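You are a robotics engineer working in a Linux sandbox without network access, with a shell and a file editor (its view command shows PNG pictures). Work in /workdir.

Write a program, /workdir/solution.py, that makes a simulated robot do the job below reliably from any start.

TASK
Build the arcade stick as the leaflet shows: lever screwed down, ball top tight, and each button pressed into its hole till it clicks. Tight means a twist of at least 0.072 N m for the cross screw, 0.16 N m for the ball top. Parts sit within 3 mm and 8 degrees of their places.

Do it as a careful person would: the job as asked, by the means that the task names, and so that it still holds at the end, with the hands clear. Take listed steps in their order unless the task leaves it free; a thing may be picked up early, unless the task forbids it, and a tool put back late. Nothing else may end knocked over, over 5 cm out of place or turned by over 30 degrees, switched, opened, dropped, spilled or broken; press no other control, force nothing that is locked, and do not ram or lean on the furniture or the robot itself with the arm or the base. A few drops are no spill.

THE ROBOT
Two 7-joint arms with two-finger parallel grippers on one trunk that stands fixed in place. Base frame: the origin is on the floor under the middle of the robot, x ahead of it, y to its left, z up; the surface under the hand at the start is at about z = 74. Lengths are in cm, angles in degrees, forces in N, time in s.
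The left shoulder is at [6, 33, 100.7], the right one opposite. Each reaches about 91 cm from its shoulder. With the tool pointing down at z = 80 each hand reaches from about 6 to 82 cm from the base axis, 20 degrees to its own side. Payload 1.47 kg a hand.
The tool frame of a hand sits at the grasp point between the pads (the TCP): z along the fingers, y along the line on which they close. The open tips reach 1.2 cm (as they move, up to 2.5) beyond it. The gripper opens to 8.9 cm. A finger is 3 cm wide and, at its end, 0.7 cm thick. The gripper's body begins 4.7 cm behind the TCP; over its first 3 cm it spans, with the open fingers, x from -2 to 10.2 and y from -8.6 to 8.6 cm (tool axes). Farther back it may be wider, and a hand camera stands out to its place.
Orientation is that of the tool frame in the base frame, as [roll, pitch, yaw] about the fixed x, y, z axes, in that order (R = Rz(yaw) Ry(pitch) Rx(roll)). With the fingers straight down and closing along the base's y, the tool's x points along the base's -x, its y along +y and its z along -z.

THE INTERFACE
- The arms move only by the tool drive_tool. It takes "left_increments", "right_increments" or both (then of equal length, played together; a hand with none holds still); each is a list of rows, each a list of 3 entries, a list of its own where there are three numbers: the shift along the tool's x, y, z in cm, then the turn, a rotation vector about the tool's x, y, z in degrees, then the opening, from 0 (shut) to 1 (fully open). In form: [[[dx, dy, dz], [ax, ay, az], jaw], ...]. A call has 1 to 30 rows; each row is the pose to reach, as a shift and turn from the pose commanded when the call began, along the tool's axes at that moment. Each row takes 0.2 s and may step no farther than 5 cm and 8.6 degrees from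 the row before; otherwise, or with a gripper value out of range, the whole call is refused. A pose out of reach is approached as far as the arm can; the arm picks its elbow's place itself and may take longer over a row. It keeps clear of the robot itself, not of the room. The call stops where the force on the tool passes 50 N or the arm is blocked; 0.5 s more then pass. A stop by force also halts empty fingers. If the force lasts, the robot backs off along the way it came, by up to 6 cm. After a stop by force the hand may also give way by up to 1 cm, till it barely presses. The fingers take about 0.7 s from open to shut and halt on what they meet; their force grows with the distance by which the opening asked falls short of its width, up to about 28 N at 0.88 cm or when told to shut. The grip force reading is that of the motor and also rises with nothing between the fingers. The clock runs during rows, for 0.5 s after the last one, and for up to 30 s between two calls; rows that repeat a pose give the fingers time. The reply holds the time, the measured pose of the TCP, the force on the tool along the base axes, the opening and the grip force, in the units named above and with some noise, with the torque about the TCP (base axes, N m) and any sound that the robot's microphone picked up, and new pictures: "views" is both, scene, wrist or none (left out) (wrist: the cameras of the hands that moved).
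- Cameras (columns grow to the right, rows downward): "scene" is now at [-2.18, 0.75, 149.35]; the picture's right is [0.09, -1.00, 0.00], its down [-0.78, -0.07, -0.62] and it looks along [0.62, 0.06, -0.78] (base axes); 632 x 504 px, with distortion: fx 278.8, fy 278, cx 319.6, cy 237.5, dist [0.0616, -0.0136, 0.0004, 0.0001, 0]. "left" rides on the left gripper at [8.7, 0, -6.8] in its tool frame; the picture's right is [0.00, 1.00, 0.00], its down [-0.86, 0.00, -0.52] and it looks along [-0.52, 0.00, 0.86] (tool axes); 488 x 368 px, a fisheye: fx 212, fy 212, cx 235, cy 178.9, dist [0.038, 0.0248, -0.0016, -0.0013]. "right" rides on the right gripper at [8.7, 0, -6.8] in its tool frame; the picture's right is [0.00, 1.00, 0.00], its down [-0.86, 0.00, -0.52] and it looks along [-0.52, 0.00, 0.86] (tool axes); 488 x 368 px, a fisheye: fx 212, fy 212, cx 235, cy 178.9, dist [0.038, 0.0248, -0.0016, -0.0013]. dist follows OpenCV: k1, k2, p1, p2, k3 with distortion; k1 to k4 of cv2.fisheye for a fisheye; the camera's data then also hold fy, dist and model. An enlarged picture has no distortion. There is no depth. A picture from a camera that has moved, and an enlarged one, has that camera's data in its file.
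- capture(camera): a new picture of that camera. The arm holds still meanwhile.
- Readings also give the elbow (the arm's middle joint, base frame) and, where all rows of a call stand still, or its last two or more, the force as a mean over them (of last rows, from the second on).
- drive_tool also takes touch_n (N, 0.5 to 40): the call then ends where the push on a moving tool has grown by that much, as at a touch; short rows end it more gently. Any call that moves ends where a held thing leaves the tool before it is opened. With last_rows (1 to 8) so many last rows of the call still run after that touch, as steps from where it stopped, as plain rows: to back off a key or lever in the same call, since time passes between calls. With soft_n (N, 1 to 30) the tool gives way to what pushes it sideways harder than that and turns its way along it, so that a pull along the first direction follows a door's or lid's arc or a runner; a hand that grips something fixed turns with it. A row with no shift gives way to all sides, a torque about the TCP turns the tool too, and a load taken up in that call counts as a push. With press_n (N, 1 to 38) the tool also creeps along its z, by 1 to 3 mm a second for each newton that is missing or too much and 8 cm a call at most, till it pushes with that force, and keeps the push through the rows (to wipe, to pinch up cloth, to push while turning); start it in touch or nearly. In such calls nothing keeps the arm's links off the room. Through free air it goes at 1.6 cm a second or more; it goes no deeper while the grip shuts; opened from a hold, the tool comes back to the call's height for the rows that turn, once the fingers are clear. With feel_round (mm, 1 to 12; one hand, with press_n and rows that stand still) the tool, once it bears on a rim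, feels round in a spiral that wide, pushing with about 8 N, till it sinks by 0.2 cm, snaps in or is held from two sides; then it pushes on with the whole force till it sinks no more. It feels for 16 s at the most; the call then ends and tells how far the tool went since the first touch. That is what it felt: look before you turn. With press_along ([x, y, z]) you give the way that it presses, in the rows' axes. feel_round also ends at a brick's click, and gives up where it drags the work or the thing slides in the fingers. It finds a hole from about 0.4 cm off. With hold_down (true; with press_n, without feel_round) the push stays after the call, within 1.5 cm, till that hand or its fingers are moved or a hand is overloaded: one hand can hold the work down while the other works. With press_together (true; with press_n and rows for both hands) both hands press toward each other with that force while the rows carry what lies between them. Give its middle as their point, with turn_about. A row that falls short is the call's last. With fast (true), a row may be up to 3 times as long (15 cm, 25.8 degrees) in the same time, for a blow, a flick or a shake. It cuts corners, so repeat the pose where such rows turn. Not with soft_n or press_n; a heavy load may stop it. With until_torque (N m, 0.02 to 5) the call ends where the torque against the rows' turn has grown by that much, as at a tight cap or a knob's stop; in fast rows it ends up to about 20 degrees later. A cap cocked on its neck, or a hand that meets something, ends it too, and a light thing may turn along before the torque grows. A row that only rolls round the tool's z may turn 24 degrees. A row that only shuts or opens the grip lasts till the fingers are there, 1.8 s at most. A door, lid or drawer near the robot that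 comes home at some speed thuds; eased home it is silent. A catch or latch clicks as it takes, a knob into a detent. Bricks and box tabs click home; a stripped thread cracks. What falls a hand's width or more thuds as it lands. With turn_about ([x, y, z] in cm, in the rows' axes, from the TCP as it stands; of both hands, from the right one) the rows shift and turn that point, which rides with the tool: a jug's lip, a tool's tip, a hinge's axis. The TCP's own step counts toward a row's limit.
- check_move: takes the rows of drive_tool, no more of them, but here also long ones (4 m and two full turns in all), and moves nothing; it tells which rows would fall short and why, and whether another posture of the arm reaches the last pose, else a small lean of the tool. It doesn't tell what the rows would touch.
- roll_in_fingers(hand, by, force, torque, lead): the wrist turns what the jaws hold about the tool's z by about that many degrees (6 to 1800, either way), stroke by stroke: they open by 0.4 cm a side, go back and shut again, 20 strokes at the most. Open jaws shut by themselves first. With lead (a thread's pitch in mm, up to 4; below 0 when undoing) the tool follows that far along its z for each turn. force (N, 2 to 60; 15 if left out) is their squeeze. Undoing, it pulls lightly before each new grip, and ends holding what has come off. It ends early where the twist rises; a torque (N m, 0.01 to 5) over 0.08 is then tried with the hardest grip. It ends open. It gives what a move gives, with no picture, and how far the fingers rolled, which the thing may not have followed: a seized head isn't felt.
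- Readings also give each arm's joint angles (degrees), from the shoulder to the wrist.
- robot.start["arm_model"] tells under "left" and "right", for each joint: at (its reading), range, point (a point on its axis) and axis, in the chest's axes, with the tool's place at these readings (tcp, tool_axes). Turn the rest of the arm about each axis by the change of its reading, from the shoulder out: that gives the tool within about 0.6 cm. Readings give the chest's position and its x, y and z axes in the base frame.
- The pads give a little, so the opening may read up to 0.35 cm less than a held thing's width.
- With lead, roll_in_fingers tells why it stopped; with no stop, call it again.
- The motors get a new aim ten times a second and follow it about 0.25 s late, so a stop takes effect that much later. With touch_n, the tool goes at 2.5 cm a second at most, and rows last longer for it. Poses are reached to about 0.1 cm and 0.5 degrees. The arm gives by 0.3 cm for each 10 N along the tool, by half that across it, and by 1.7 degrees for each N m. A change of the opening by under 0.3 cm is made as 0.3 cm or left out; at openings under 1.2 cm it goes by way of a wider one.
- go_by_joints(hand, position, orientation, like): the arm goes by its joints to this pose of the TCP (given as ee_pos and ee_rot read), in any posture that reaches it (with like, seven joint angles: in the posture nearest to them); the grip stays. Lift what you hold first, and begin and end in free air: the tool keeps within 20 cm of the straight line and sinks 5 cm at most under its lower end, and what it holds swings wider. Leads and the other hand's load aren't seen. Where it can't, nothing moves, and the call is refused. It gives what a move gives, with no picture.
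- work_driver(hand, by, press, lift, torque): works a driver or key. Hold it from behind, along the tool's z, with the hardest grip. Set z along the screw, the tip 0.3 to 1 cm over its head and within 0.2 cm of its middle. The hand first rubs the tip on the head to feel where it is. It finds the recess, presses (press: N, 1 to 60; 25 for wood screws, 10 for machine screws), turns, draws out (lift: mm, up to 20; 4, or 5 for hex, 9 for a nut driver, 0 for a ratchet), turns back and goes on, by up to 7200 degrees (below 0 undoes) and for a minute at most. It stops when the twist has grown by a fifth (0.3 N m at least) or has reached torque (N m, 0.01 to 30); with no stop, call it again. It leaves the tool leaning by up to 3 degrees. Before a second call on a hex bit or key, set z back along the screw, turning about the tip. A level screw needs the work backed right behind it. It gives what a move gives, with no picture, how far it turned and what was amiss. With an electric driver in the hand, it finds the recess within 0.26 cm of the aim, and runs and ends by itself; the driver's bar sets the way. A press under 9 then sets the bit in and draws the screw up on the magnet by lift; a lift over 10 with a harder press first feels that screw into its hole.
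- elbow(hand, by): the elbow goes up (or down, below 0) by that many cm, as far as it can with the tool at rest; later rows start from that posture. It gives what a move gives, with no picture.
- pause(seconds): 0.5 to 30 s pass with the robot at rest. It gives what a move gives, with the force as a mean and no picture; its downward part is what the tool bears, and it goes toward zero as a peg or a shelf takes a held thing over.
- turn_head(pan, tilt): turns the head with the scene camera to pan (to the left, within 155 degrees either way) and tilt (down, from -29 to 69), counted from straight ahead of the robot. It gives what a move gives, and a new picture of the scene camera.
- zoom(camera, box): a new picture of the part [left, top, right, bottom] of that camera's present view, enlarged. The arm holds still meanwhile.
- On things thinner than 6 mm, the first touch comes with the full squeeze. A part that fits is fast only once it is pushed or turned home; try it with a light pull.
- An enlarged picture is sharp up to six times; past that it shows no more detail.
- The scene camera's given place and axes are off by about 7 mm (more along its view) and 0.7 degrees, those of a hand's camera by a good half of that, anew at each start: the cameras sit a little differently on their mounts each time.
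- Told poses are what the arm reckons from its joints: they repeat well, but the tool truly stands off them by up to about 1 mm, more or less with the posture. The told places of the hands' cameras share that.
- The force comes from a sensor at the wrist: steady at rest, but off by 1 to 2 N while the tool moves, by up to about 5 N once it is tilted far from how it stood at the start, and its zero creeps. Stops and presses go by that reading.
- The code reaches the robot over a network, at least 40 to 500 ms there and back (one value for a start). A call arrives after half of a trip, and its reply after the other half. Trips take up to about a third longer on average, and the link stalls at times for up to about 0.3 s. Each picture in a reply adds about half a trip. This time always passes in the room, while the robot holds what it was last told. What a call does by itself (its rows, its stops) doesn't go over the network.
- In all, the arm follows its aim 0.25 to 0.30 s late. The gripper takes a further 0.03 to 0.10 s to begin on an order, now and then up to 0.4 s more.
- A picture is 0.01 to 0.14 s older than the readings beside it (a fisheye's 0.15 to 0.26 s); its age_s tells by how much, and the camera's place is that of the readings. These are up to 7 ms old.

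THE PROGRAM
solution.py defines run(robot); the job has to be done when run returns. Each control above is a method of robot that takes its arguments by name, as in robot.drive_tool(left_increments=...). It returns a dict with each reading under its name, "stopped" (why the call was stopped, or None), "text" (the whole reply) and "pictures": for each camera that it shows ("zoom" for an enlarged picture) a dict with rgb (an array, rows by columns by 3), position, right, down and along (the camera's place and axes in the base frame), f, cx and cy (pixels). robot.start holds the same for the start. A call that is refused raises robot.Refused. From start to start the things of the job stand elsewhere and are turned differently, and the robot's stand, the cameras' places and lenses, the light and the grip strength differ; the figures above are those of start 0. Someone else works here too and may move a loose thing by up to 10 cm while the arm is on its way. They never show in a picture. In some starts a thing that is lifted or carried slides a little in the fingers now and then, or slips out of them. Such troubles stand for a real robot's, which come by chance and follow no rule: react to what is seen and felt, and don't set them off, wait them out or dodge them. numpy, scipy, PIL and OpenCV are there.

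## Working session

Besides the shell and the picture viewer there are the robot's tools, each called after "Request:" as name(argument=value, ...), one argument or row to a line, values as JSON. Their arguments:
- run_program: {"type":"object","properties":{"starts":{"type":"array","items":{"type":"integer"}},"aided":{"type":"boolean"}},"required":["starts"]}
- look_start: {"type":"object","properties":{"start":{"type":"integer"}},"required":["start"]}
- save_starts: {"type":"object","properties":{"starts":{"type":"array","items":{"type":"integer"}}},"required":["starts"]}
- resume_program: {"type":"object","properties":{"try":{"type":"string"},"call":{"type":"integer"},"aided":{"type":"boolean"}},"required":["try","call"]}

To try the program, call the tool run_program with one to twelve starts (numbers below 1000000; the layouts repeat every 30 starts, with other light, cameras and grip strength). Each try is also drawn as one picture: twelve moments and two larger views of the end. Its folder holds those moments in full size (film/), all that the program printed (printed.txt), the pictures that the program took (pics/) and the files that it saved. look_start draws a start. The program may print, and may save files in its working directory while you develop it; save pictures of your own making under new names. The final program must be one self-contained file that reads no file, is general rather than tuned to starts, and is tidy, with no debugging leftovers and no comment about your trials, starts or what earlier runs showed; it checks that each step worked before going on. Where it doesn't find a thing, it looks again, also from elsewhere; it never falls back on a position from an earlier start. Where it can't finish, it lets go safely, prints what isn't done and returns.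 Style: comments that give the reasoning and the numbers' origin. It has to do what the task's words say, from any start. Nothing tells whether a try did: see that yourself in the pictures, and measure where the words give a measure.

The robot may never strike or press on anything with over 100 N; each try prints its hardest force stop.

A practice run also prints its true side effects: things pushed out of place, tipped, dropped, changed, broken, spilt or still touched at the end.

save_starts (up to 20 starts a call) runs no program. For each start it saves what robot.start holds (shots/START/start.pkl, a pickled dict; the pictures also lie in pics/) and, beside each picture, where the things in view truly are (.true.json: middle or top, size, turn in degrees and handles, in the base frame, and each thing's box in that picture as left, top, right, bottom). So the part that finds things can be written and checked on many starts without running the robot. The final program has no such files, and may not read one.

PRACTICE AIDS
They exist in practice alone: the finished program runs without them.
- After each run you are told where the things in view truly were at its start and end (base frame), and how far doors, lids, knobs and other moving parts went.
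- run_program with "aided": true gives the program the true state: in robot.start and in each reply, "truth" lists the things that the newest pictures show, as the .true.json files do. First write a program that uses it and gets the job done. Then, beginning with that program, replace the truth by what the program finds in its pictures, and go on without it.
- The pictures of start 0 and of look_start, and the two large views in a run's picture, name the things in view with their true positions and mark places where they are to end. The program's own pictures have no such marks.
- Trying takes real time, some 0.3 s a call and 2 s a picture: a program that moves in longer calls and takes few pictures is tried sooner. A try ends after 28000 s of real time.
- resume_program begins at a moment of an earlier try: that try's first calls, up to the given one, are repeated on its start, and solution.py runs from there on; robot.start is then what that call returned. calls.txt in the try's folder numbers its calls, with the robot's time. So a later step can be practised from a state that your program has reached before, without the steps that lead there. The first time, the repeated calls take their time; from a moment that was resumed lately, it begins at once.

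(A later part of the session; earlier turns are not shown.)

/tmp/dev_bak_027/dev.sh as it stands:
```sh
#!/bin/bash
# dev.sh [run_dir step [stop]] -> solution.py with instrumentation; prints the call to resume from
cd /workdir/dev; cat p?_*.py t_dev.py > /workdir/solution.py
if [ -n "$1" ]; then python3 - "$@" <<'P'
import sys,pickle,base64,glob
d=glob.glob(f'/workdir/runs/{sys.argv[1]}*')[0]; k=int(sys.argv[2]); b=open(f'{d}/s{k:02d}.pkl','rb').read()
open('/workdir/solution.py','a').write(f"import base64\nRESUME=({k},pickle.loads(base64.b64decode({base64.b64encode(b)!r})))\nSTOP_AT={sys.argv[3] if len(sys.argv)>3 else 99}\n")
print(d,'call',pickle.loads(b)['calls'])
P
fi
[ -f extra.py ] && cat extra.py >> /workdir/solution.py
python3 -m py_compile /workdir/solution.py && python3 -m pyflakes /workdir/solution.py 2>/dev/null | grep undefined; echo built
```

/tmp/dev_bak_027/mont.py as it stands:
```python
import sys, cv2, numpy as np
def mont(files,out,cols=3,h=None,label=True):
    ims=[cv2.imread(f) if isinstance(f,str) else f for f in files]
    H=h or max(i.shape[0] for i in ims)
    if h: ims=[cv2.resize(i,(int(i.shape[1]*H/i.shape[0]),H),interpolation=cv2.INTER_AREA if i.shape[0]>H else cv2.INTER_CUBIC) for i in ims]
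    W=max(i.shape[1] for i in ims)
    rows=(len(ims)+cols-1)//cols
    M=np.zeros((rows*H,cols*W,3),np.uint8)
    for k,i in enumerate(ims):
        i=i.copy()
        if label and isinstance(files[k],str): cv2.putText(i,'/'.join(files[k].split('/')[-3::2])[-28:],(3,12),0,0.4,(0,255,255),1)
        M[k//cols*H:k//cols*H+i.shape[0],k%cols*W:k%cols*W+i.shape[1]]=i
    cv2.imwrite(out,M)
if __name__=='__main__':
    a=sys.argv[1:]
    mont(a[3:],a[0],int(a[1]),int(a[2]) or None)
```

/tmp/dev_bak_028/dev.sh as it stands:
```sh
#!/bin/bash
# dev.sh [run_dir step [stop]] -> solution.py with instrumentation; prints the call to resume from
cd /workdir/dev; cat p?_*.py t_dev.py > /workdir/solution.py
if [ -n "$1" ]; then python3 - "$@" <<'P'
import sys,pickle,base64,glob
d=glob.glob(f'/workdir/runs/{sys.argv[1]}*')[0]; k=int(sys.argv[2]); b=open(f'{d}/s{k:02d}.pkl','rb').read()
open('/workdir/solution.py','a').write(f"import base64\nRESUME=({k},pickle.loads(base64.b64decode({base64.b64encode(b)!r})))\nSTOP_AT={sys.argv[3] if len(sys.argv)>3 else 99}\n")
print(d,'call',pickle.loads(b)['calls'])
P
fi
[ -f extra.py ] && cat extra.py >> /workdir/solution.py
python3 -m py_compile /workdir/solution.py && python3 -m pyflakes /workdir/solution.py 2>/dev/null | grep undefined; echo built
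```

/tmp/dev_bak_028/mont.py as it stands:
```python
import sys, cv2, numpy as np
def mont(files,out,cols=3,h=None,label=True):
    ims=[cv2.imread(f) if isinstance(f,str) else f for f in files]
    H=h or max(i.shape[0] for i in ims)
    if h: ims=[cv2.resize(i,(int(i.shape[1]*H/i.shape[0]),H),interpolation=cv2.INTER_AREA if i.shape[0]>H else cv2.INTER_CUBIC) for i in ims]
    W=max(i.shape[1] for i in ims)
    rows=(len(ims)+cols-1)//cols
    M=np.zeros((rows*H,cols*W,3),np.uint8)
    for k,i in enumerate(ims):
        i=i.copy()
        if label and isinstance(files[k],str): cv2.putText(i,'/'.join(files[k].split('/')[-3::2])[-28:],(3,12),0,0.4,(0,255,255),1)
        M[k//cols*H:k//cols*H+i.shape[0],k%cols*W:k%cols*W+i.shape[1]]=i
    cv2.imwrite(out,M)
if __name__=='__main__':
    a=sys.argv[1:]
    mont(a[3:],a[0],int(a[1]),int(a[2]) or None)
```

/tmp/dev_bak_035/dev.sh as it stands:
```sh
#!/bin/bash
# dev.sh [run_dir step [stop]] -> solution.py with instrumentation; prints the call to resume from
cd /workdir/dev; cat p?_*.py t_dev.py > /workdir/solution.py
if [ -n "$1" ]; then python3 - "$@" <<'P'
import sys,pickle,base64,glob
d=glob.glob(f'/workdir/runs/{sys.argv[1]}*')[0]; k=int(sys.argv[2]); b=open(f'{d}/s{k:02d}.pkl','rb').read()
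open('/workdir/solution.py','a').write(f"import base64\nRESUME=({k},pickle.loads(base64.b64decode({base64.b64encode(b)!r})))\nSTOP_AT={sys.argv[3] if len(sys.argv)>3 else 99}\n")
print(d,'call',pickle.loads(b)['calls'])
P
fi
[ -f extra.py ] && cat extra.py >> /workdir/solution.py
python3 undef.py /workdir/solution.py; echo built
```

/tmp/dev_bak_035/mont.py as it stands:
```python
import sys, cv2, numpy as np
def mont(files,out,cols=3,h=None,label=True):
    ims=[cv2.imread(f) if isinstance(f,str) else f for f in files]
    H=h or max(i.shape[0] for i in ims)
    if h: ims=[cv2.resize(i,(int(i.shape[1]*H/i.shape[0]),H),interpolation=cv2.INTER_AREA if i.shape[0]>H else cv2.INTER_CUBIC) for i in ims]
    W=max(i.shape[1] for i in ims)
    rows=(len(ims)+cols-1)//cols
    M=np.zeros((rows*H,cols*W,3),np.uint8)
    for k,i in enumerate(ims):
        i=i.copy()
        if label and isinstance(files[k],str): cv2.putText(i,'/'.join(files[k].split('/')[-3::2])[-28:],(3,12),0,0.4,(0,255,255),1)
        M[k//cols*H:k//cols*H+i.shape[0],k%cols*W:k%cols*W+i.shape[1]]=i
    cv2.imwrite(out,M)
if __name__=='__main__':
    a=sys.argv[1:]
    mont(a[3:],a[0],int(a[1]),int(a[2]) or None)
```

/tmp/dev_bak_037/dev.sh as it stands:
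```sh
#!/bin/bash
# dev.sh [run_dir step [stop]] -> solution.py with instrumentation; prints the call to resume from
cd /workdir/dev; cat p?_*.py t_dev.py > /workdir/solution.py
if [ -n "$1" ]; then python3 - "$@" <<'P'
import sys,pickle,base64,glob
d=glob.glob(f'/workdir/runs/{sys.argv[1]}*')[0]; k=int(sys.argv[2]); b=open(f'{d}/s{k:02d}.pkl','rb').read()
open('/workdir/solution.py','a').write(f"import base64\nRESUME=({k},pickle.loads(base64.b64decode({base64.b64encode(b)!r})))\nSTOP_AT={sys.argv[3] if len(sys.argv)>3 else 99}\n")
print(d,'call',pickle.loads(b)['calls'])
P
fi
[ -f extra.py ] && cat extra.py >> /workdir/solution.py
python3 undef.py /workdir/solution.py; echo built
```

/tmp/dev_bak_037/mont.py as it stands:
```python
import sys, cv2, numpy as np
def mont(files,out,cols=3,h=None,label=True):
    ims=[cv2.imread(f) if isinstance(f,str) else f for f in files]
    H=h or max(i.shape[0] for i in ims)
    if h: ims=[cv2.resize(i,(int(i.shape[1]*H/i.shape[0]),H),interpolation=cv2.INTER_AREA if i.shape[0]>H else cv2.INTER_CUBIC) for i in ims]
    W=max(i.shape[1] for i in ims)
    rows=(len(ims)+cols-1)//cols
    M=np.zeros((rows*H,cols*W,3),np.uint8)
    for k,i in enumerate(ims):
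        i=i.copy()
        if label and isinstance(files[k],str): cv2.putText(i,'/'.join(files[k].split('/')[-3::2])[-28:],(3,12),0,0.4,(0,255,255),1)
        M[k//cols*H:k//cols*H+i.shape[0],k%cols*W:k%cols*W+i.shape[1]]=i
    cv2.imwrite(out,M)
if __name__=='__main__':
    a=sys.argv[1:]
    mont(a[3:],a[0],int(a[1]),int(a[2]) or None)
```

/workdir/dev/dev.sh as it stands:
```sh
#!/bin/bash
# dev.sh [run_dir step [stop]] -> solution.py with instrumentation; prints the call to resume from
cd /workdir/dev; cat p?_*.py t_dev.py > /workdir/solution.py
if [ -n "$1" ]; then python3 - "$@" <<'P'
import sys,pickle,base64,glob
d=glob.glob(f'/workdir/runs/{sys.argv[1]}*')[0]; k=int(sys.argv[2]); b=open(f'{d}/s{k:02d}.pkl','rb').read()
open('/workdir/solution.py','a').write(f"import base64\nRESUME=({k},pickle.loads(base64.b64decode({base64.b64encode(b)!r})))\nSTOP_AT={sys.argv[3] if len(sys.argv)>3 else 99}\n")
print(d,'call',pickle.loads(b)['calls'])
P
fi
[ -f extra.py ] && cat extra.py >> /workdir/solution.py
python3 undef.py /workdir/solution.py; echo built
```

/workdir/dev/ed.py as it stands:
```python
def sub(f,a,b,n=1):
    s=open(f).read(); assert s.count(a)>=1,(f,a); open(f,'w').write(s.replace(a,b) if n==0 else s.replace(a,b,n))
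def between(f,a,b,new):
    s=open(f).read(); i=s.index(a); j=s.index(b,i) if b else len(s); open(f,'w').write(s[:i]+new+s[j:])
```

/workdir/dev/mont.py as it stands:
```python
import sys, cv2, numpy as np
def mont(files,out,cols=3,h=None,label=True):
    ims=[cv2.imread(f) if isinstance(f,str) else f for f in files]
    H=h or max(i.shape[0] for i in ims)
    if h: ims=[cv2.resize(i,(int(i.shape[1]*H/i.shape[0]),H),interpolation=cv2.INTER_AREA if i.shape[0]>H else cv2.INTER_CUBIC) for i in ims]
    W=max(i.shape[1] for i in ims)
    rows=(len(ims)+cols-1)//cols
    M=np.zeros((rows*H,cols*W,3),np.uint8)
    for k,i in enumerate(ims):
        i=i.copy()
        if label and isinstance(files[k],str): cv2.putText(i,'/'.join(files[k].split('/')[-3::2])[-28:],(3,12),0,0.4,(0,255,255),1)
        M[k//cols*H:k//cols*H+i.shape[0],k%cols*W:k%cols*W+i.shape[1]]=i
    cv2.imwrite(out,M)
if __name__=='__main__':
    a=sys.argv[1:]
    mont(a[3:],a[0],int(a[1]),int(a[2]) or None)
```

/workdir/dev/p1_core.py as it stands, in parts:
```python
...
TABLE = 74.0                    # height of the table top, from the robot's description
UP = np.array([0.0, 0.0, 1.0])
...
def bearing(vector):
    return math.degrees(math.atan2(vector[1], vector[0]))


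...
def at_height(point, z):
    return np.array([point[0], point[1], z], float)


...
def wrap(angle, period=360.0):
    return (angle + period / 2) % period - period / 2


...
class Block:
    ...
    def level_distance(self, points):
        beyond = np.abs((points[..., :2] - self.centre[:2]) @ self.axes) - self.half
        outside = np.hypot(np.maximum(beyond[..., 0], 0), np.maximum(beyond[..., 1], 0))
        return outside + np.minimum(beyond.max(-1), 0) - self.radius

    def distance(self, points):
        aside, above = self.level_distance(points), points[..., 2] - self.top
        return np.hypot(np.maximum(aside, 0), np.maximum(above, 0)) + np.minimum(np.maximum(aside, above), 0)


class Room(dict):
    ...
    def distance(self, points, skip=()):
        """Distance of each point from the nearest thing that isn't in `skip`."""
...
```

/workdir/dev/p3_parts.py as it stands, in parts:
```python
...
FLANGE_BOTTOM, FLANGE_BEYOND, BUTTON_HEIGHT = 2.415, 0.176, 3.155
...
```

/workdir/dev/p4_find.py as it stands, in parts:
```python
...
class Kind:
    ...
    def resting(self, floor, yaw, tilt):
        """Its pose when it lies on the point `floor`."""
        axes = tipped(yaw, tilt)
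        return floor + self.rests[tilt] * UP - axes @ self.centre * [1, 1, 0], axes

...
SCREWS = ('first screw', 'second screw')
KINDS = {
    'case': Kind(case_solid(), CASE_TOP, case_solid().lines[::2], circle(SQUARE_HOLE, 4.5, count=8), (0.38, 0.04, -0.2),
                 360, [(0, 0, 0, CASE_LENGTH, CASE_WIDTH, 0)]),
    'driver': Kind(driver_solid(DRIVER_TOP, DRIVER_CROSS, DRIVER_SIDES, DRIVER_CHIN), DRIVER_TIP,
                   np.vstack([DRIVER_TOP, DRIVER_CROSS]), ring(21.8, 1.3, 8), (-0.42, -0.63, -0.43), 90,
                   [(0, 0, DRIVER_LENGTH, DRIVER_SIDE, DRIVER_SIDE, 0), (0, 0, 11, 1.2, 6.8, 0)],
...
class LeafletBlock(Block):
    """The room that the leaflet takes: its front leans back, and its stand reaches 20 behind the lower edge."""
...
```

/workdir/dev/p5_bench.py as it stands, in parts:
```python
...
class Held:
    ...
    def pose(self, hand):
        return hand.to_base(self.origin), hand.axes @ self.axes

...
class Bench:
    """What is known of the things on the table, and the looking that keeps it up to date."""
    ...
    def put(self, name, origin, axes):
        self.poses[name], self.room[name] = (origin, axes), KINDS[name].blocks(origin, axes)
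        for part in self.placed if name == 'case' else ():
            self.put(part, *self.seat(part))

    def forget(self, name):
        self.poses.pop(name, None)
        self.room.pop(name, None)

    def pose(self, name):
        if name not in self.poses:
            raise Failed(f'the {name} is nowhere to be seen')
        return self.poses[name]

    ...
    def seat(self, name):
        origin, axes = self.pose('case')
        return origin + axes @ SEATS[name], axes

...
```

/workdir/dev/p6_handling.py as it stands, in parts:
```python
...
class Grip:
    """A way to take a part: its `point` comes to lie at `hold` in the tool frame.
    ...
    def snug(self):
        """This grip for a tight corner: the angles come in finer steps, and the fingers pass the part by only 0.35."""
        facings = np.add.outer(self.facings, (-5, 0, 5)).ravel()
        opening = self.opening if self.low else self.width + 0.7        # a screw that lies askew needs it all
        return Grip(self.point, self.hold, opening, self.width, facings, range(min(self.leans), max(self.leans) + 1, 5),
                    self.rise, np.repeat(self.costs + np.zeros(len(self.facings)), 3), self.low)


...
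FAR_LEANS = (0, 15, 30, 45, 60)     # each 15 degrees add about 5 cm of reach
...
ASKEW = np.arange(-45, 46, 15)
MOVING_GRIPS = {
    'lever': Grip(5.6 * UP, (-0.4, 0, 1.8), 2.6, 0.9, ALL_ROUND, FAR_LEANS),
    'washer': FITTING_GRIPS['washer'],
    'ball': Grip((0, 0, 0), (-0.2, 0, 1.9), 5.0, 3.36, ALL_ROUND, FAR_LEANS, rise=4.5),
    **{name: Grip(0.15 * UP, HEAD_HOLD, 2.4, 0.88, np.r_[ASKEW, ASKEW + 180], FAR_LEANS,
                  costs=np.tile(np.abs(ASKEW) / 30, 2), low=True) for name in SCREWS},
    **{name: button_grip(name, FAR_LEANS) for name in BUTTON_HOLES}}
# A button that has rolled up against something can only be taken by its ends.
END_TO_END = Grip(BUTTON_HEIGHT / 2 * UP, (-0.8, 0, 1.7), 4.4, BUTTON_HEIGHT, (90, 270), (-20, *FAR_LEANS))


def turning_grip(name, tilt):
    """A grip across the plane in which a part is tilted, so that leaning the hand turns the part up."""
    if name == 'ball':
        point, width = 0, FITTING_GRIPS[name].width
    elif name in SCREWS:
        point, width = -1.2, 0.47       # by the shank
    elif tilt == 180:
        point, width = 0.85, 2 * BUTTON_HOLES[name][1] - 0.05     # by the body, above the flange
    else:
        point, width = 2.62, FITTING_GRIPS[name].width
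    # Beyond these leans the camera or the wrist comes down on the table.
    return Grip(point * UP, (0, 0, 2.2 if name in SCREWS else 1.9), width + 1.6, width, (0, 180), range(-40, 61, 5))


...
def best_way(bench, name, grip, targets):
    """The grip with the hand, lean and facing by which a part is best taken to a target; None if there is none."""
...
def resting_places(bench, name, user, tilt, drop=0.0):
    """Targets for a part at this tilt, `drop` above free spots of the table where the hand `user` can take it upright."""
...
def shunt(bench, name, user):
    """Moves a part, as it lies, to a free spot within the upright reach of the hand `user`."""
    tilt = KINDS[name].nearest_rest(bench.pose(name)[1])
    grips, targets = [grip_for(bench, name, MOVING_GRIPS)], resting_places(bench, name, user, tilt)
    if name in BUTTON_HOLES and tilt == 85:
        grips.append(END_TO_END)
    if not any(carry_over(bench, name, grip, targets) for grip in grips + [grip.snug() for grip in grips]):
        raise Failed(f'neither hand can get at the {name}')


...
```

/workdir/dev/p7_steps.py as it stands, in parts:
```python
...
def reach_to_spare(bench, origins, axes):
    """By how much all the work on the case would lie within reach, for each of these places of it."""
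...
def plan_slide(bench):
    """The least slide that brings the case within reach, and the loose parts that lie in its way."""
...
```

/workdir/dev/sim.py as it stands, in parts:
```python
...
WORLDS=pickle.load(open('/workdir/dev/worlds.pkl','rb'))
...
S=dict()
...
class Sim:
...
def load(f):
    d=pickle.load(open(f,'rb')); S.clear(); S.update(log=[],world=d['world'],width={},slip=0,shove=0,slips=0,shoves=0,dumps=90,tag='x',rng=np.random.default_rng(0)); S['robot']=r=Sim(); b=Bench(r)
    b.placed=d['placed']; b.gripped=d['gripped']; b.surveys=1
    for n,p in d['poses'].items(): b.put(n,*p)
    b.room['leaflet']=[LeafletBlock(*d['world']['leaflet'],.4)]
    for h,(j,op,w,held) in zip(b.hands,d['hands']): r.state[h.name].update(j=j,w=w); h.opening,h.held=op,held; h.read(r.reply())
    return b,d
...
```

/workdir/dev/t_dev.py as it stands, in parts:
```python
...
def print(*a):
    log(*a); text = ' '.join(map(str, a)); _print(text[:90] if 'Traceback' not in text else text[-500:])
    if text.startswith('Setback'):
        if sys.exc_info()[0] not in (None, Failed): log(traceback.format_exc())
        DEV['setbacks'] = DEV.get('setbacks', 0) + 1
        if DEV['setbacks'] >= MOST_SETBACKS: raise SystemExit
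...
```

```bash
cd /workdir/runs/043_start237/pics; python3 - <<'P'
import glob,json
fs=sorted(glob.glob('*_zoom.json'),key=lambda f:int(f.split('_')[0]))
print(' '.join(f"{f.split('_')[0]}:{[round(x) for x in json.load(open(f))['position']]}".replace(' ','') for f in fs if 180<int(f.split('_')[0])<640))
P
```

```text
183:[71,3,114] 187:[55,26,114] 194:[36,-28,114] 198:[54,-54,114] 203:[77,-32,114] 207:[71,-3,114] 211:[55,-26,114] 218:[74,42,94] 222:[68,37,94] 227:[68,42,94] 231:[63,38,94] 235:[89,29,96] 253:[45,-21,92] 262:[48,12,93] 266:[47,8,93] 275:[48,12,95] 283:[57,30,87] 292:[57,-1,98] 302:[45,-18,92] 307:[56,9,92] 311:[56,9,92] 313:[56,9,92] 321:[56,9,93] 325:[56,9,92] 327:[56,9,92] 336:[56,9,93] 340:[56,9,92] 342:[56,9,92] 350:[56,9,93] 355:[56,9,92] 357:[56,9,92] 365:[56,9,93] 369:[54,2,95] 371:[54,2,95] 377:[-2,0,149] 378:[-2,0,149] 379:[-2,0,149] 383:[42,42,114] 387:[68,42,114] 391:[68,14,114] 395:[42,14,114] 400:[36,28,114] 404:[54,54,114] 408:[77,32,114] 412:[71,3,114] 416:[55,26,114] 423:[42,-42,114] 427:[68,-42,114] 431:[68,-14,114] 435:[42,-14,114] 439:[36,-28,114] 443:[54,-54,114] 448:[77,-32,114] 452:[71,-3,114] 456:[55,-26,114] 462:[50,30,115] 467:[78,-1,96] 471:[73,1,96] 475:[68,42,94] 479:[63,38,94] 483:[54,2,95] 486:[54,2,95] 490:[50,4,99] 494:[43,5,99] 499:[51,20,93] 503:[51,12,92] 508:[50,4,98] 512:[43,5,98] 516:[62,5,98] 520:[55,4,98] 524:[58,-1,98] 529:[52,0,98] 535:[57,0,98] 539:[54,-6,98] 543:[61,-1,98] 547:[58,-7,98] 552:[56,13,88] 560:[57,4,98] 570:[30,14,92] 579:[30,14,92] 587:[30,14,92] 591:[53,13,94] 595:[52,12,93] 597:[52,12,93] 605:[53,13,94] 609:[-2,0,149] 610:[-2,0,149] 611:[-2,0,149] 616:[42,42,114] 620:[68,42,114] 624:[68,14,114] 628:[42,14,114] 632:[36,28,114] 636:[54,54,114]
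```

```bash
cd /workdir/runs/043_start237/pics; python3 ../../../dev/mont.py /tmp/o.png 6 230 $(for n in 307 311 313 321 325 327 336 340 342 350 355 357 365 369 371 483 486 490 494 508 512 516 520 524; do echo ./${n}_zoom.png; done) && echo ok
```

```text
ok
```

View /tmp/o.png

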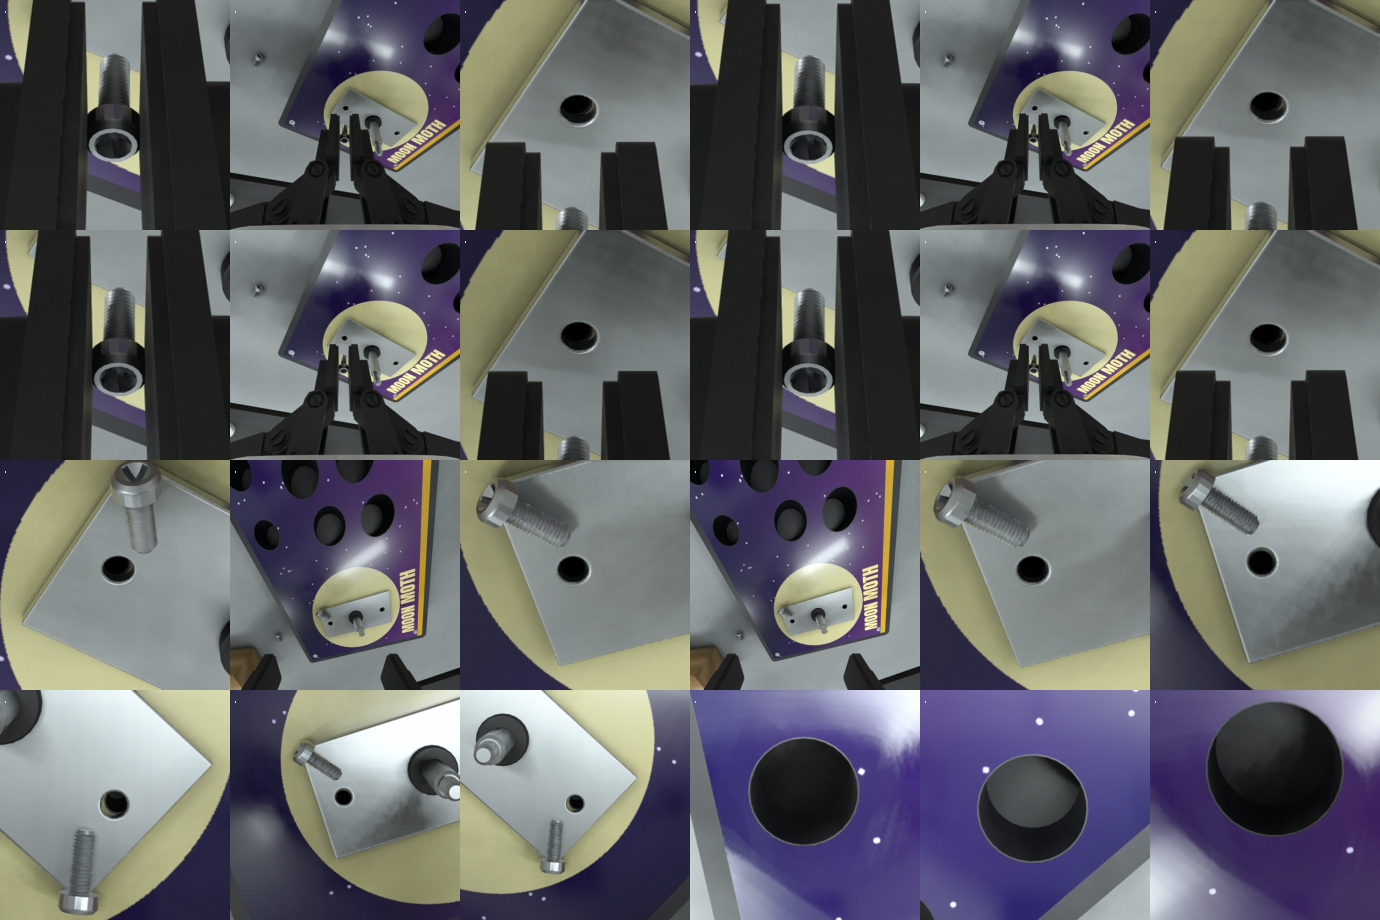

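```bash
cd /workdir/dev && python3 - <<'P'
from ed import *
f='p6_handling.py'
between(f,'# A button that has rolled up against something','def turning_grip','''# A button that has rolled up against something can only be taken by its ends.
END_TO_END = Grip(BUTTON_HEIGHT / 2 * UP, (-0.8, 0, 1.7), 4.4, BUTTON_HEIGHT, (90, 270), (-20, *FAR_LEANS))
# So can a screw that lies along a wall. In either corner of the pads, the fingers pass it by only 0.3.
WALL_GRIPS = [Grip(-0.49 * UP, (x, 0, 2.14), 3.0, 1.8, np.r_[ASKEW[2:5] + 90, ASKEW[2:5] - 90],
                   costs=np.tile([1, 0, 1], 2), low=True) for x in (-1.2, 1.2)]
WALL_GRIPS += [Grip(0.15 * UP, (x, 0, 2.09), 2.4, 0.88, np.r_[ASKEW, ASKEW + 180], low=True) for x in (-1.2, 1.2)]


''')
sub(f,'''        grips.append(END_TO_END)
''','''        grips.append(END_TO_END)
    if name in SCREWS and tilt == 80:
        grips += WALL_GRIPS
''')
P
cat s.sh; sed -n 1,200p sim.py
```

```text
#!/bin/bash
cd /workdir/dev; (echo "__name__='x'; exec(open('sim.py').read()); print=_print"; sed -n '/^def why/,$p' fake.py; cat) > _snip2.py; OMP_NUM_THREADS=1 python3 _snip2.py
"""Kinematic dry run: real planning, stubbed perception and contact. usage: sim.py mode seed layouts..."""
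exec(open("/workdir/dev/lib.py").read())
import time, traceback, copy
WORLDS=pickle.load(open('/workdir/dev/worlds.pkl','rb'))
ST=pickle.load(open(sorted(glob.glob('/workdir/shots/*/start.pkl'))[0],'rb'))
S=dict()
def say(*a): S['log'].append(f"[{S['robot'].calls}] "+' '.join(map(str,a)))
class Sim:
    class Refused(Exception): pass
    def __init__(s):
        s.start=ST; s.calls=0; s.rows=0; s.state={}
        for n in ('left','right'):
            arm=Arm(ST['arm_model'][n],np.array(ST['chest position'])); s.state[n]=dict(arm=arm,j=np.array(ST[n+'_joint angles'],float),w=FULL_OPEN)
        s.start={**ST,**s.reply()}
    def fk(s,n):
        st=s.state[n]; R,t=st['arm'].links(st['j']); return R[0,6]@st['arm'].tcp+t[0,6],R[0,6]@st['arm'].tool
    def reply(s,**k):
        r=dict(stopped=None,text='',heard='')
        for n,st in s.state.items():
            p,A=s.fk(n); r.update({n+'_ee_pos':p,n+'_ee_rot':Rotation.from_matrix(A).as_euler('xyz',degrees=True),n+'_joint angles':st['j'].copy(),n+'_width':st['w'],n+'_force':np.zeros(3)})
        r.update(k); return r
    def pause(s,**k): s.calls+=1; return s.reply()
    def check_move(s,**k): s.calls+=1; return dict(text='')
    def drive_tool(s,**k):
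        s.calls+=1; n='left' if 'left_increments' in k else 'right'; st=s.state[n]; p,A=s.fk(n); rows=k[n+'_increments']; hand=getattr(S['bench'],n)
        last=np.zeros(3),np.eye(3)
        for d,a,jaw in rows:
            if np.linalg.norm(d-last[0])>5.001 or np.linalg.norm(turn_of(last[1].T@turn(a)))>8.61: raise s.Refused('row too long')
            last=np.array(d),turn(a)
        for d,a,jaw in rows:
            s.rows+=1; goal=p+A@d
            if S.get('press') is not None and goal[2]<S['press'] and 'touch_n' in k: return s.reply(stopped='touch')
            j,short=st['arm'].solve(st['j'],goal,A@turn(a),4)
            if short[0]>.05: j,short=st['arm'].solve(j,goal,A@turn(a),25)
            st['j']=j[0]; st['w']=max(jaw*FULL_OPEN,S['width'].get(n,0))
            if jaw*FULL_OPEN>S['width'].get(n,99)+.3: S['width'].pop(n)
            if short[0]>.4: say('short',n,j[0].round()); return s.reply(text='out of reach')
            if hand.held and hand.held.name not in('driver',) and len(rows)>6 and 'touch_n' not in k and S['rng'].random()<S['slip'] and S['slips']<3 and hand.held.name!='lever':
                S['slips']+=1; s.read_into(hand); drop(hand.held.name,hand.held.pose(hand)[0]); S['width'].pop(n,0); st['w']=0
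                return s.reply(stopped='it has left the tool')
        return s.reply(heard='snap' if 'press_n' in k and 'feel_round' not in k else '')
    def read_into(s,hand): hand.read(s.reply())
    def go_by_joints(s,hand,like,**k): s.calls+=1; s.state[hand]['j']=np.array(like); return s.reply()
    def work_driver(s,**k): s.calls+=1; return s.reply(stopped='twist',heard='click')
    def roll_in_fingers(s,hand,**k): s.calls+=1; S['width'].pop(hand,0); return s.reply(stopped='twist')
def true_room(skip):
    r=Room(); r['leaflet']=[LeafletBlock(*S['world']['leaflet'],0)]
    for n,p in S['world'].items():
        if n in KINDS and n not in skip: r[n]=KINDS[n].blocks(*p)
    return r
def drop(name,place):
    rng,kind=S['rng'],KINDS[name]; room=true_room([name])
    for _ in range(200):
        spread=4 if name in SCREWS or name=='washer' else 8
        p=at_height(place+rng.normal(size=3)*spread,TABLE); gaps={n:min(b.level_distance(p) for b in bs) for n,bs in room.items()}
        on=gaps['case']<-1.5
        if on: p[2]=CASE_TOP; gaps.pop('case')
        if min(gaps.values())>min(kind.size,1.6)+.1 and 30<p[0]<92 and (not on or all(level_gap(p,S['bench'].seat(n)[0])>3 for n in BUTTON_HOLES)): break
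    tilt={'washer':0,'ball':int(rng.choice([0,30,60,90,120,150]))}.get(name, 80 if name in SCREWS else int(rng.choice([0,85,85,85,180,180])))
    S['world'][name]=kind.resting(p,rng.uniform(0,360),tilt); say('DROP',name,p.round(1),tilt)
def shove(name):
    rng,kind=S['rng'],KINDS[name]; room=true_room([name]); o,A=S['world'][name]
    for _ in range(200):
        p=o+heading(rng.uniform(0,360))*rng.uniform(5,10)
        if min(b.level_distance(p) for b in room.blocks())>kind.size+1.5 and min(level_gap(p,h.arm.shoulder) for h in S['bench'].hands)<82 and p[0]>32:
            S['world'][name]=p,turn(rng.uniform(-20,20)*UP)@A; say('SHOVE',name,p.round(1)); return
def look(self,point,radius):
    S['robot'].calls+=2; v=View.__new__(View); v.eye=self.eyes(self.hand.position,self.hand.axes) if self.hand else None; return v
Camera.look=look
def sight(self,hand,name,span=1.0,focus=None):
    S['robot'].calls+=2; self.pose(name)
    if name in MOVING_GRIPS and name!='washer' and S['rng'].random()<S['shove'] and S['shoves']<3: S['shoves']+=1; shove(name)
    if name=='case': S['world']['case']=self.poses['case']
    o,A=S['world'][name]
    if level_gap(o+A@KINDS[name].middle,self.middle(name))>span+.5: raise Failed(f'the {name} is not where it was')
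    if name!='driver' and KINDS[name].nearest_rest(A)%180==0 and not KINDS[name].period or name=='ball': A=self.poses[name][1]
    self.put(name,o,A)
Bench.sight=sight
def sight_held(self,hand): S['robot'].calls+=2
Bench.sight_held=sight_held
def seen_seated(self,hand,name): S['robot'].calls+=2; return level_gap(S['world'][name][0],self.seat(name)[0])<.6
Bench.seen_seated=seen_seated
def inspect(self,name,place,span=1.2):
    self.put(name,*S['world'][name]); hand=self.nearer_hand(place); eye=None; n=0
    while n<2 and self.peer(hand,name,eye): eye=hand.camera.look(0,0).eye; n+=1
    if not n: self.forget(name); say('INSPECT no view',name,place.round(1))
    return n>0
Bench.inspect=inspect
def survey(self):
    if not self.surveys: self.room['unknown']=[Block((50,0),97,60,160),Block((100,0),101,40,160)]
    for h in self.hands:
        if not h.rest(): say('REST FAILED',h.name)
    n=sum(map(len,self.scan(FIRST_SCAN+SECOND_SCAN if self.surveys else FIRST_SCAN).values())); say('survey views',n)
    held=[h.held.name for h in self.hands if h.held]; self.room.pop('unknown',None)
    self.room['leaflet']=[LeafletBlock(*S['world']['leaflet'],.4)]
    for n in KINDS:
        if n not in self.placed and n not in held: self.put(n,*S['world'][n])
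    if 'driver' not in held:
        hand=self.nearer_hand(self.middle('driver'))
        if not self.peer(hand,'driver'): raise Failed('the driver cannot be looked at')
        self.green_side=self.pose('driver')[1][:,1]
    self.surveys+=1
    for n in KINDS:
        if n not in self.placed and n not in held and (n in SCREWS+('red','ball') or tilt_of(S['world'][n][1])>30): self.inspect(n,self.middle(n))
Bench.survey=survey
def ball_axes(looks): return S['world']['ball'][1] if tilt_of(S['world']['ball'][1])>25 else np.eye(3)
def search(view,solid,poses,*a): return 1,*poses[0]
def settle(views,solid,o,A,*a): return o,A,1
_close=close_on
def close_on(bench,name,grip,hand,lean,k):
    so=hand.set_opening
    def shut(w):
        if w==0: S['width'][hand.name]=grip.width
        return so(w)
    hand.set_opening=shut
    try: _close(bench,name,grip,hand,lean,k)
    except NoWay: say('noway',name,hand.name,lean,hand.arm.polar(*bench.gripped[-1]).round()); dump('noway'); raise
    finally: del hand.set_opening
    say('grip',name,hand.name[0],'lean',lean,'reach',round(level_gap(hand.position,hand.arm.shoulder)))
_part=Hand.part_with
def part_with(self):
    name=self.held.name; o,A=self.held.pose(self); b=S['bench']; slipped=self.width<.1; r=_part(self)
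    if slipped: return r
    if name=='driver': S['world'][name]=at_height(o,DRIVER_TIP),A
    elif level_gap(o,b.seat(name)[0])<1.0: S['world'][name]=b.seat(name)
    else:
        kind=KINDS[name]; tilt=80 if name in SCREWS else kind.nearest_rest(A)
        S['world'][name]=kind.resting(b.floor(o+A@kind.centre),bearing(A[:,1])-90,tilt); say('set',name,o.round(1),tilt)
    return r
Hand.part_with=part_with
_press=press_button
def press_button(bench,name):
    S['press']=(bench.seat(name)[0]+(BUTTON_HEIGHT+tip_reach(0))*UP)[2]
    try: _press(bench,name)
    finally: S['press']=None
def dump(tag):
    b=S['bench']; S['dumps']+=1
    pickle.dump(dict(poses=b.poses,placed=b.placed,world=S['world'],gripped=b.gripped,last=S.get('last'),hands=[(h.joints,h.opening,h.width,h.held) for h in b.hands]),open(f"/tmp/sim/{S['tag']}_{S['dumps']}_{tag}.pkl",'wb'))
_travel=Hand.travel
def travel(self,p,A,sink=0): S['last']=self.name,p,A; return _travel(self,p,A,sink)
Hand.travel=travel
_rest=Hand.rest
def rest(self):
    far=self.position[0]>35; r=_rest(self)
    if not r: say('REST FAILED',self.name,self.joints.round(),self.position.round())
    elif far and self is S['bench'].hands[0] and 0: say('rest')
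    return r
Hand.rest=rest
_init=Bench.__init__
def init(self,robot): _init(self,robot); S['bench']=self
Bench.__init__=init
_print=print
def print(*a):
    say(*a)
    if str(a[0]).startswith('Setback'):
        if sys.exc_info()[0] not in (Failed,NoWay,WouldNotGoIn): say(traceback.format_exc())
        if 'slipped' not in a[0] and 'not where' not in a[0]: dump('setback')
def one(layout,seed,slip,shv):
    S.clear(); S.update(log=[],world=copy.deepcopy(WORLDS[layout]),width={},rng=np.random.default_rng(seed*100+layout),slip=slip,shove=shv,slips=0,shoves=0,dumps=0,tag=f'{layout}_{seed}')
    if layout in (10,15,21): o,A=S['world']['ball']; S['world']['ball']=o,tipped(S['rng'].uniform(0,360),60)
    S['robot']=Sim(); t=time.time()
    try: run(S['robot'])
    except Exception: say('CRASH',traceback.format_exc())
    open(f"/tmp/sim/{S['tag']}.log",'w').write('\n'.join(S['log'])+'\n')
    odd=[l for l in S['log'] if any(k in l for k in ('Setback','CRASH','noway','short','FAILED','Not done','INSPECT','Still')) and 'slipped' not in l and 'not where it was' not in l]
    _print(S['tag'],'OK' if any('is built' in l for l in S['log']) else 'FAIL',S['robot'].calls,f'{time.time()-t:.0f}s',f"slips {S['slips']} shoves {S['shoves']}",' | '.join(l[:100] for l in odd[:7]),flush=True)
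def load(f):
    d=pickle.load(open(f,'rb')); S.clear(); S.update(log=[],world=d['world'],width={},slip=0,shove=0,slips=0,shoves=0,dumps=90,tag='x',rng=np.random.default_rng(0)); S['robot']=r=Sim(); b=Bench(r)
    b.placed=d['placed']; b.gripped=d['gripped']; b.surveys=1
    for n,p in d['poses'].items(): b.put(n,*p)
    b.room['leaflet']=[LeafletBlock(*d['world']['leaflet'],.4)]
    for h,(j,op,w,held) in zip(b.hands,d['hands']): r.state[h.name].update(j=j,w=w); h.opening,h.held=op,held; h.read(r.reply())
    return b,d
if __name__=='__main__':
    os.makedirs('/tmp/sim',exist_ok=True); seed=int(sys.argv[1])
    for k in sys.argv[2:]: one(int(k),seed,*((0,0) if seed==0 else (.004,.1)))
```

```bash
cd /workdir/dev && cat > /tmp/cov.py <<'P'
def fresh(layout):
    S.clear(); S.update(log=[],world=copy.deepcopy(WORLDS[layout]),width={},slip=0,shove=0,slips=0,shoves=0,dumps=90,tag='x',rng=np.random.default_rng(0)); S['robot']=r=Sim(); b=Bench(r)
    for n in KINDS: b.put(n,*S['world'][n])
    b.room['leaflet']=[LeafletBlock(*S['world']['leaflet'],.4)]
    o,A=b.pose('case')
    if reach_to_spare(b,o[None],A)[0]<=0:
        sh,names=plan_slide(b)
        for n in names: b.forget(n)
        b.put('case',o+sh,A)
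    b.placed=['lever']; b.put('lever',*b.seat('lever')); return b
rng=np.random.default_rng(1); res=[]
name='first screw'; kind=KINDS[name]
for layout in range(0,30,1):
    b=fresh(layout); b.forget(name); o,A=b.pose('case')
    targets=resting_places(b,name,b.left,80)
    for t in range(6):
        while True:
            p=o+A@[rng.uniform(-18,18),rng.uniform(-12,12),0]; pose=kind.resting(at_height(p,TABLE),rng.uniform(0,360),80)
            pts=np.array([pose[0]+pose[1]@[0,0,z] for z in (.2,-1.3)])
            g=b.room['case'][0].level_distance(pts)-[.45,.25]
            if 0<g.min()<1.5 and b.room.distance(pts,['case',name]).min()>1.5: break
        b.put(name,*pose)
        grips=[MOVING_GRIPS[name]]+WALL_GRIPS; grips+=[g.snug() for g in grips]
        k=next((k for k,gr in enumerate(grips) if best_way(b,name,gr,targets)),None)
        res.append(k)
        if k is None: print(layout,'gap',g.round(2),'at',p[:2].round(),'local',((p-o)@A)[:2].round(1),'axis',round(wrap(bearing(pose[1][:,2])-bearing(A[:,0]))),'case yaw',round(bearing(A[:,0])))
        b.forget(name)
import collections; print(collections.Counter(res))
P
time ./s.sh < /tmp/cov.py
```

```text
0 gap [0.31 1.75] at [62. 21.] local [-15.8   3.4] axis 33 case yaw -86
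0 gap [0.26 1.29] at [49. 15.] local [-11.1 -10. ] axis 34 case yaw -86
1 gap [0.14 0.51] at [40. 21.] local [-7.6 -9.7] axis 7 case yaw -100
2 gap [0.57 2.01] at [49. -3.] local [ 11.7 -10.5] axis 122 case yaw -89
2 gap [0.03 1.2 ] at [63. -6.] local [15.4  2.9] axis 131 case yaw -89
2 gap [0.67 1.64] at [49. -0.] local [  9.2 -10.4] axis 149 case yaw -89
3 gap [0.82 1.57] at [57. 18.] local [-16.   -2.7] axis -68 case yaw -90
3 gap [0.43 1.38] at [70. -9.] local [11.3 10.2] axis -31 case yaw -90
4 gap [0.48 2.15] at [ 29. -10.] local [16.   7.5] axis 177 case yaw 176
4 gap [0.02 0.5 ] at [ 30. -11.] local [15.   8.5] axis -96 case yaw 176
4 gap [0.01 1.5 ] at [ 57. -15.] local [-12.  10.] axis -119 case yaw 176
6 gap [0.22 1.29] at [60. -5.] local [ -5.5 -10. ] axis 144 case yaw 90
6 gap [0.13 1.68] at [40. 13.] local [13.  10.1] axis -113 case yaw 90
6 gap [0.06 1.73] at [52. 16.] local [15.6 -1.3] axis 173 case yaw 90
7 gap [0.53 2.17] at [ 61. -27.] local [16.1  7.3] axis -166 case yaw -91
8 gap [0.52 2.05] at [41.  7.] local [  6.3 -10.5] axis 116 case yaw -175
8 gap [0.4  1.33] at [47.  8.] local [  0.1 -10.1] axis 151 case yaw -175
8 gap [0.33 1.4 ] at [ 40. -13.] local [ 9.2 10.1] axis -36 case yaw -175
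10 gap [0.44 1.17] at [63. -8.] local [-0.8 10.1] axis -159 case yaw -110
11 gap [1.32 2.16] at [62. 23.] local [16.5 -6.5] axis 116 case yaw 89
11 gap [0.78 2.42] at [52. 23.] local [16.3  4.4] axis 167 case yaw 89
12 gap [0.13 0.62] at [69.  9.] local [-9.6  9.7] axis -169 case yaw -90
12 gap [1.62 0.35] at [49. -7.] local [  5.9 -10.5] axis -88 case yaw -90
12 gap [0.28 1.6 ] at [ 52. -17.] local [15.7 -7.1] axis 140 case yaw -90
12 gap [0.4  1.27] at [64. 15.] local [-15.6   4.3] axis 63 case yaw -90
13 gap [0.67 2.12] at [49. -8.] local [  7.2 -10.6] axis 57 case yaw -90
13 gap [0.03 1.63] at [ 67. -16.] local [15.5  6.9] axis 162 case yaw -90
13 gap [0.57 2.13] at [70.  5.] local [-5.7 10.6] axis -66 case yaw -90
14 gap [0.51 0.46] at [64. 33.] local [-15.4   0.4] axis 100 case yaw -90
14 gap [0.19 1.87] at [74. 11.] local [ 6.8 10.2] axis -94 case yaw -90
15 gap [0.44 1.12] at [ 49. -15.] local [-15.6   2.4] axis 71 case yaw 91
16 gap [0.55 1.79] at [60. 14.] local [-15.9   0.2] axis -46 case yaw -90
17 gap [0.49 0.48] at [68. -2.] local [15.4  6.7] axis -82 case yaw -90
18 gap [1.34 0.99] at [52. 25.] local [-16.1  -7.3] axis 112 case yaw -88
19 gap [0.46 0.89] at [50. -8.] local [ -1.5 -10. ] axis 9 case yaw -4
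19 gap [0.23 1.21] at [57. 11.] local [ 3.9 10. ] axis -148 case yaw -4
20 gap [0.47 0.78] at [48. 15.] local [-1.1 10. ] axis -4 case yaw 7
20 gap [0.06 1.69] at [66.  3.] local [15.6 -4.3] axis -165 case yaw 7
21 gap [0.55 1.76] at [ 61. -17.] local [15.9 -1. ] axis 133 case yaw -88
21 gap [0.25 0.06] at [63. 14.] local [-15.    2.1] axis 105 case yaw -88
21 gap [1.82 1.03] at [72. -3.] local [ 1.8 10.9] axis 138 case yaw -88
22 gap [0.14 0.26] at [53. -3.] local [0.2 9.6] axis 3 case yaw -178
23 gap [0.61 2.17] at [66.  2.] local [16.1  1.1] axis 157 case yaw 6
23 gap [0.49 0.54] at [56. 10.] local [7.6 9.9] axis 6 case yaw 6
23 gap [0.47 1.9 ] at [ 51. -11.] local [  0.7 -10.4] axis 56 case yaw 6
24 gap [0.01 0.11] at [48.  8.] local [-3.   9.4] axis 4 case yaw 84
24 gap [0.47 0.75] at [46. -2.] local [-13.1  10. ] axis -177 case yaw 84
25 gap [0.62 2.29] at [48. 15.] local [ -0.7 -10.7] axis 84 case yaw -158
25 gap [0.26 1.8 ] at [37. -2.] local [15.7  1. ] axis 155 case yaw -158
25 gap [0.06 0.57] at [56. 17.] local [-8.8 -9.6] axis 168 case yaw -158
26 gap [0.55 0.39] at [53. 21.] local [ 1.7 -9.9] axis -14 case yaw 160
26 gap [0.48 1.6 ] at [50.  1.] local [-1.9 10.3] axis -142 case yaw 160
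27 gap [0.81 0.36] at [61. 10.] local [ 4.6 10. ] axis 154 case yaw -15
27 gap [0.77 0.1 ] at [48. -7.] local [-3.5 -9.9] axis -36 case yaw -15
28 gap [0.27 1.78] at [ 65. -16.] local [  7.  -10.2] axis 117 case yaw 6
29 gap [0.75 0.63] at [75.  9.] local [15.6 -2.2] axis 78 case yaw 0
29 gap [0.7  2.11] at [73.  0.] local [ 13.9 -10.6] axis 125 case yaw 0
Counter({0: 86, None: 57, 1: 25, 6: 5, 8: 3, 5: 2, 4: 1, 3: 1})
real	2m28.289s
user	2m26.945s
sys	0m0.259s
```

```bash
cd /workdir/dev && ./dev.sh
```

```text
built
```

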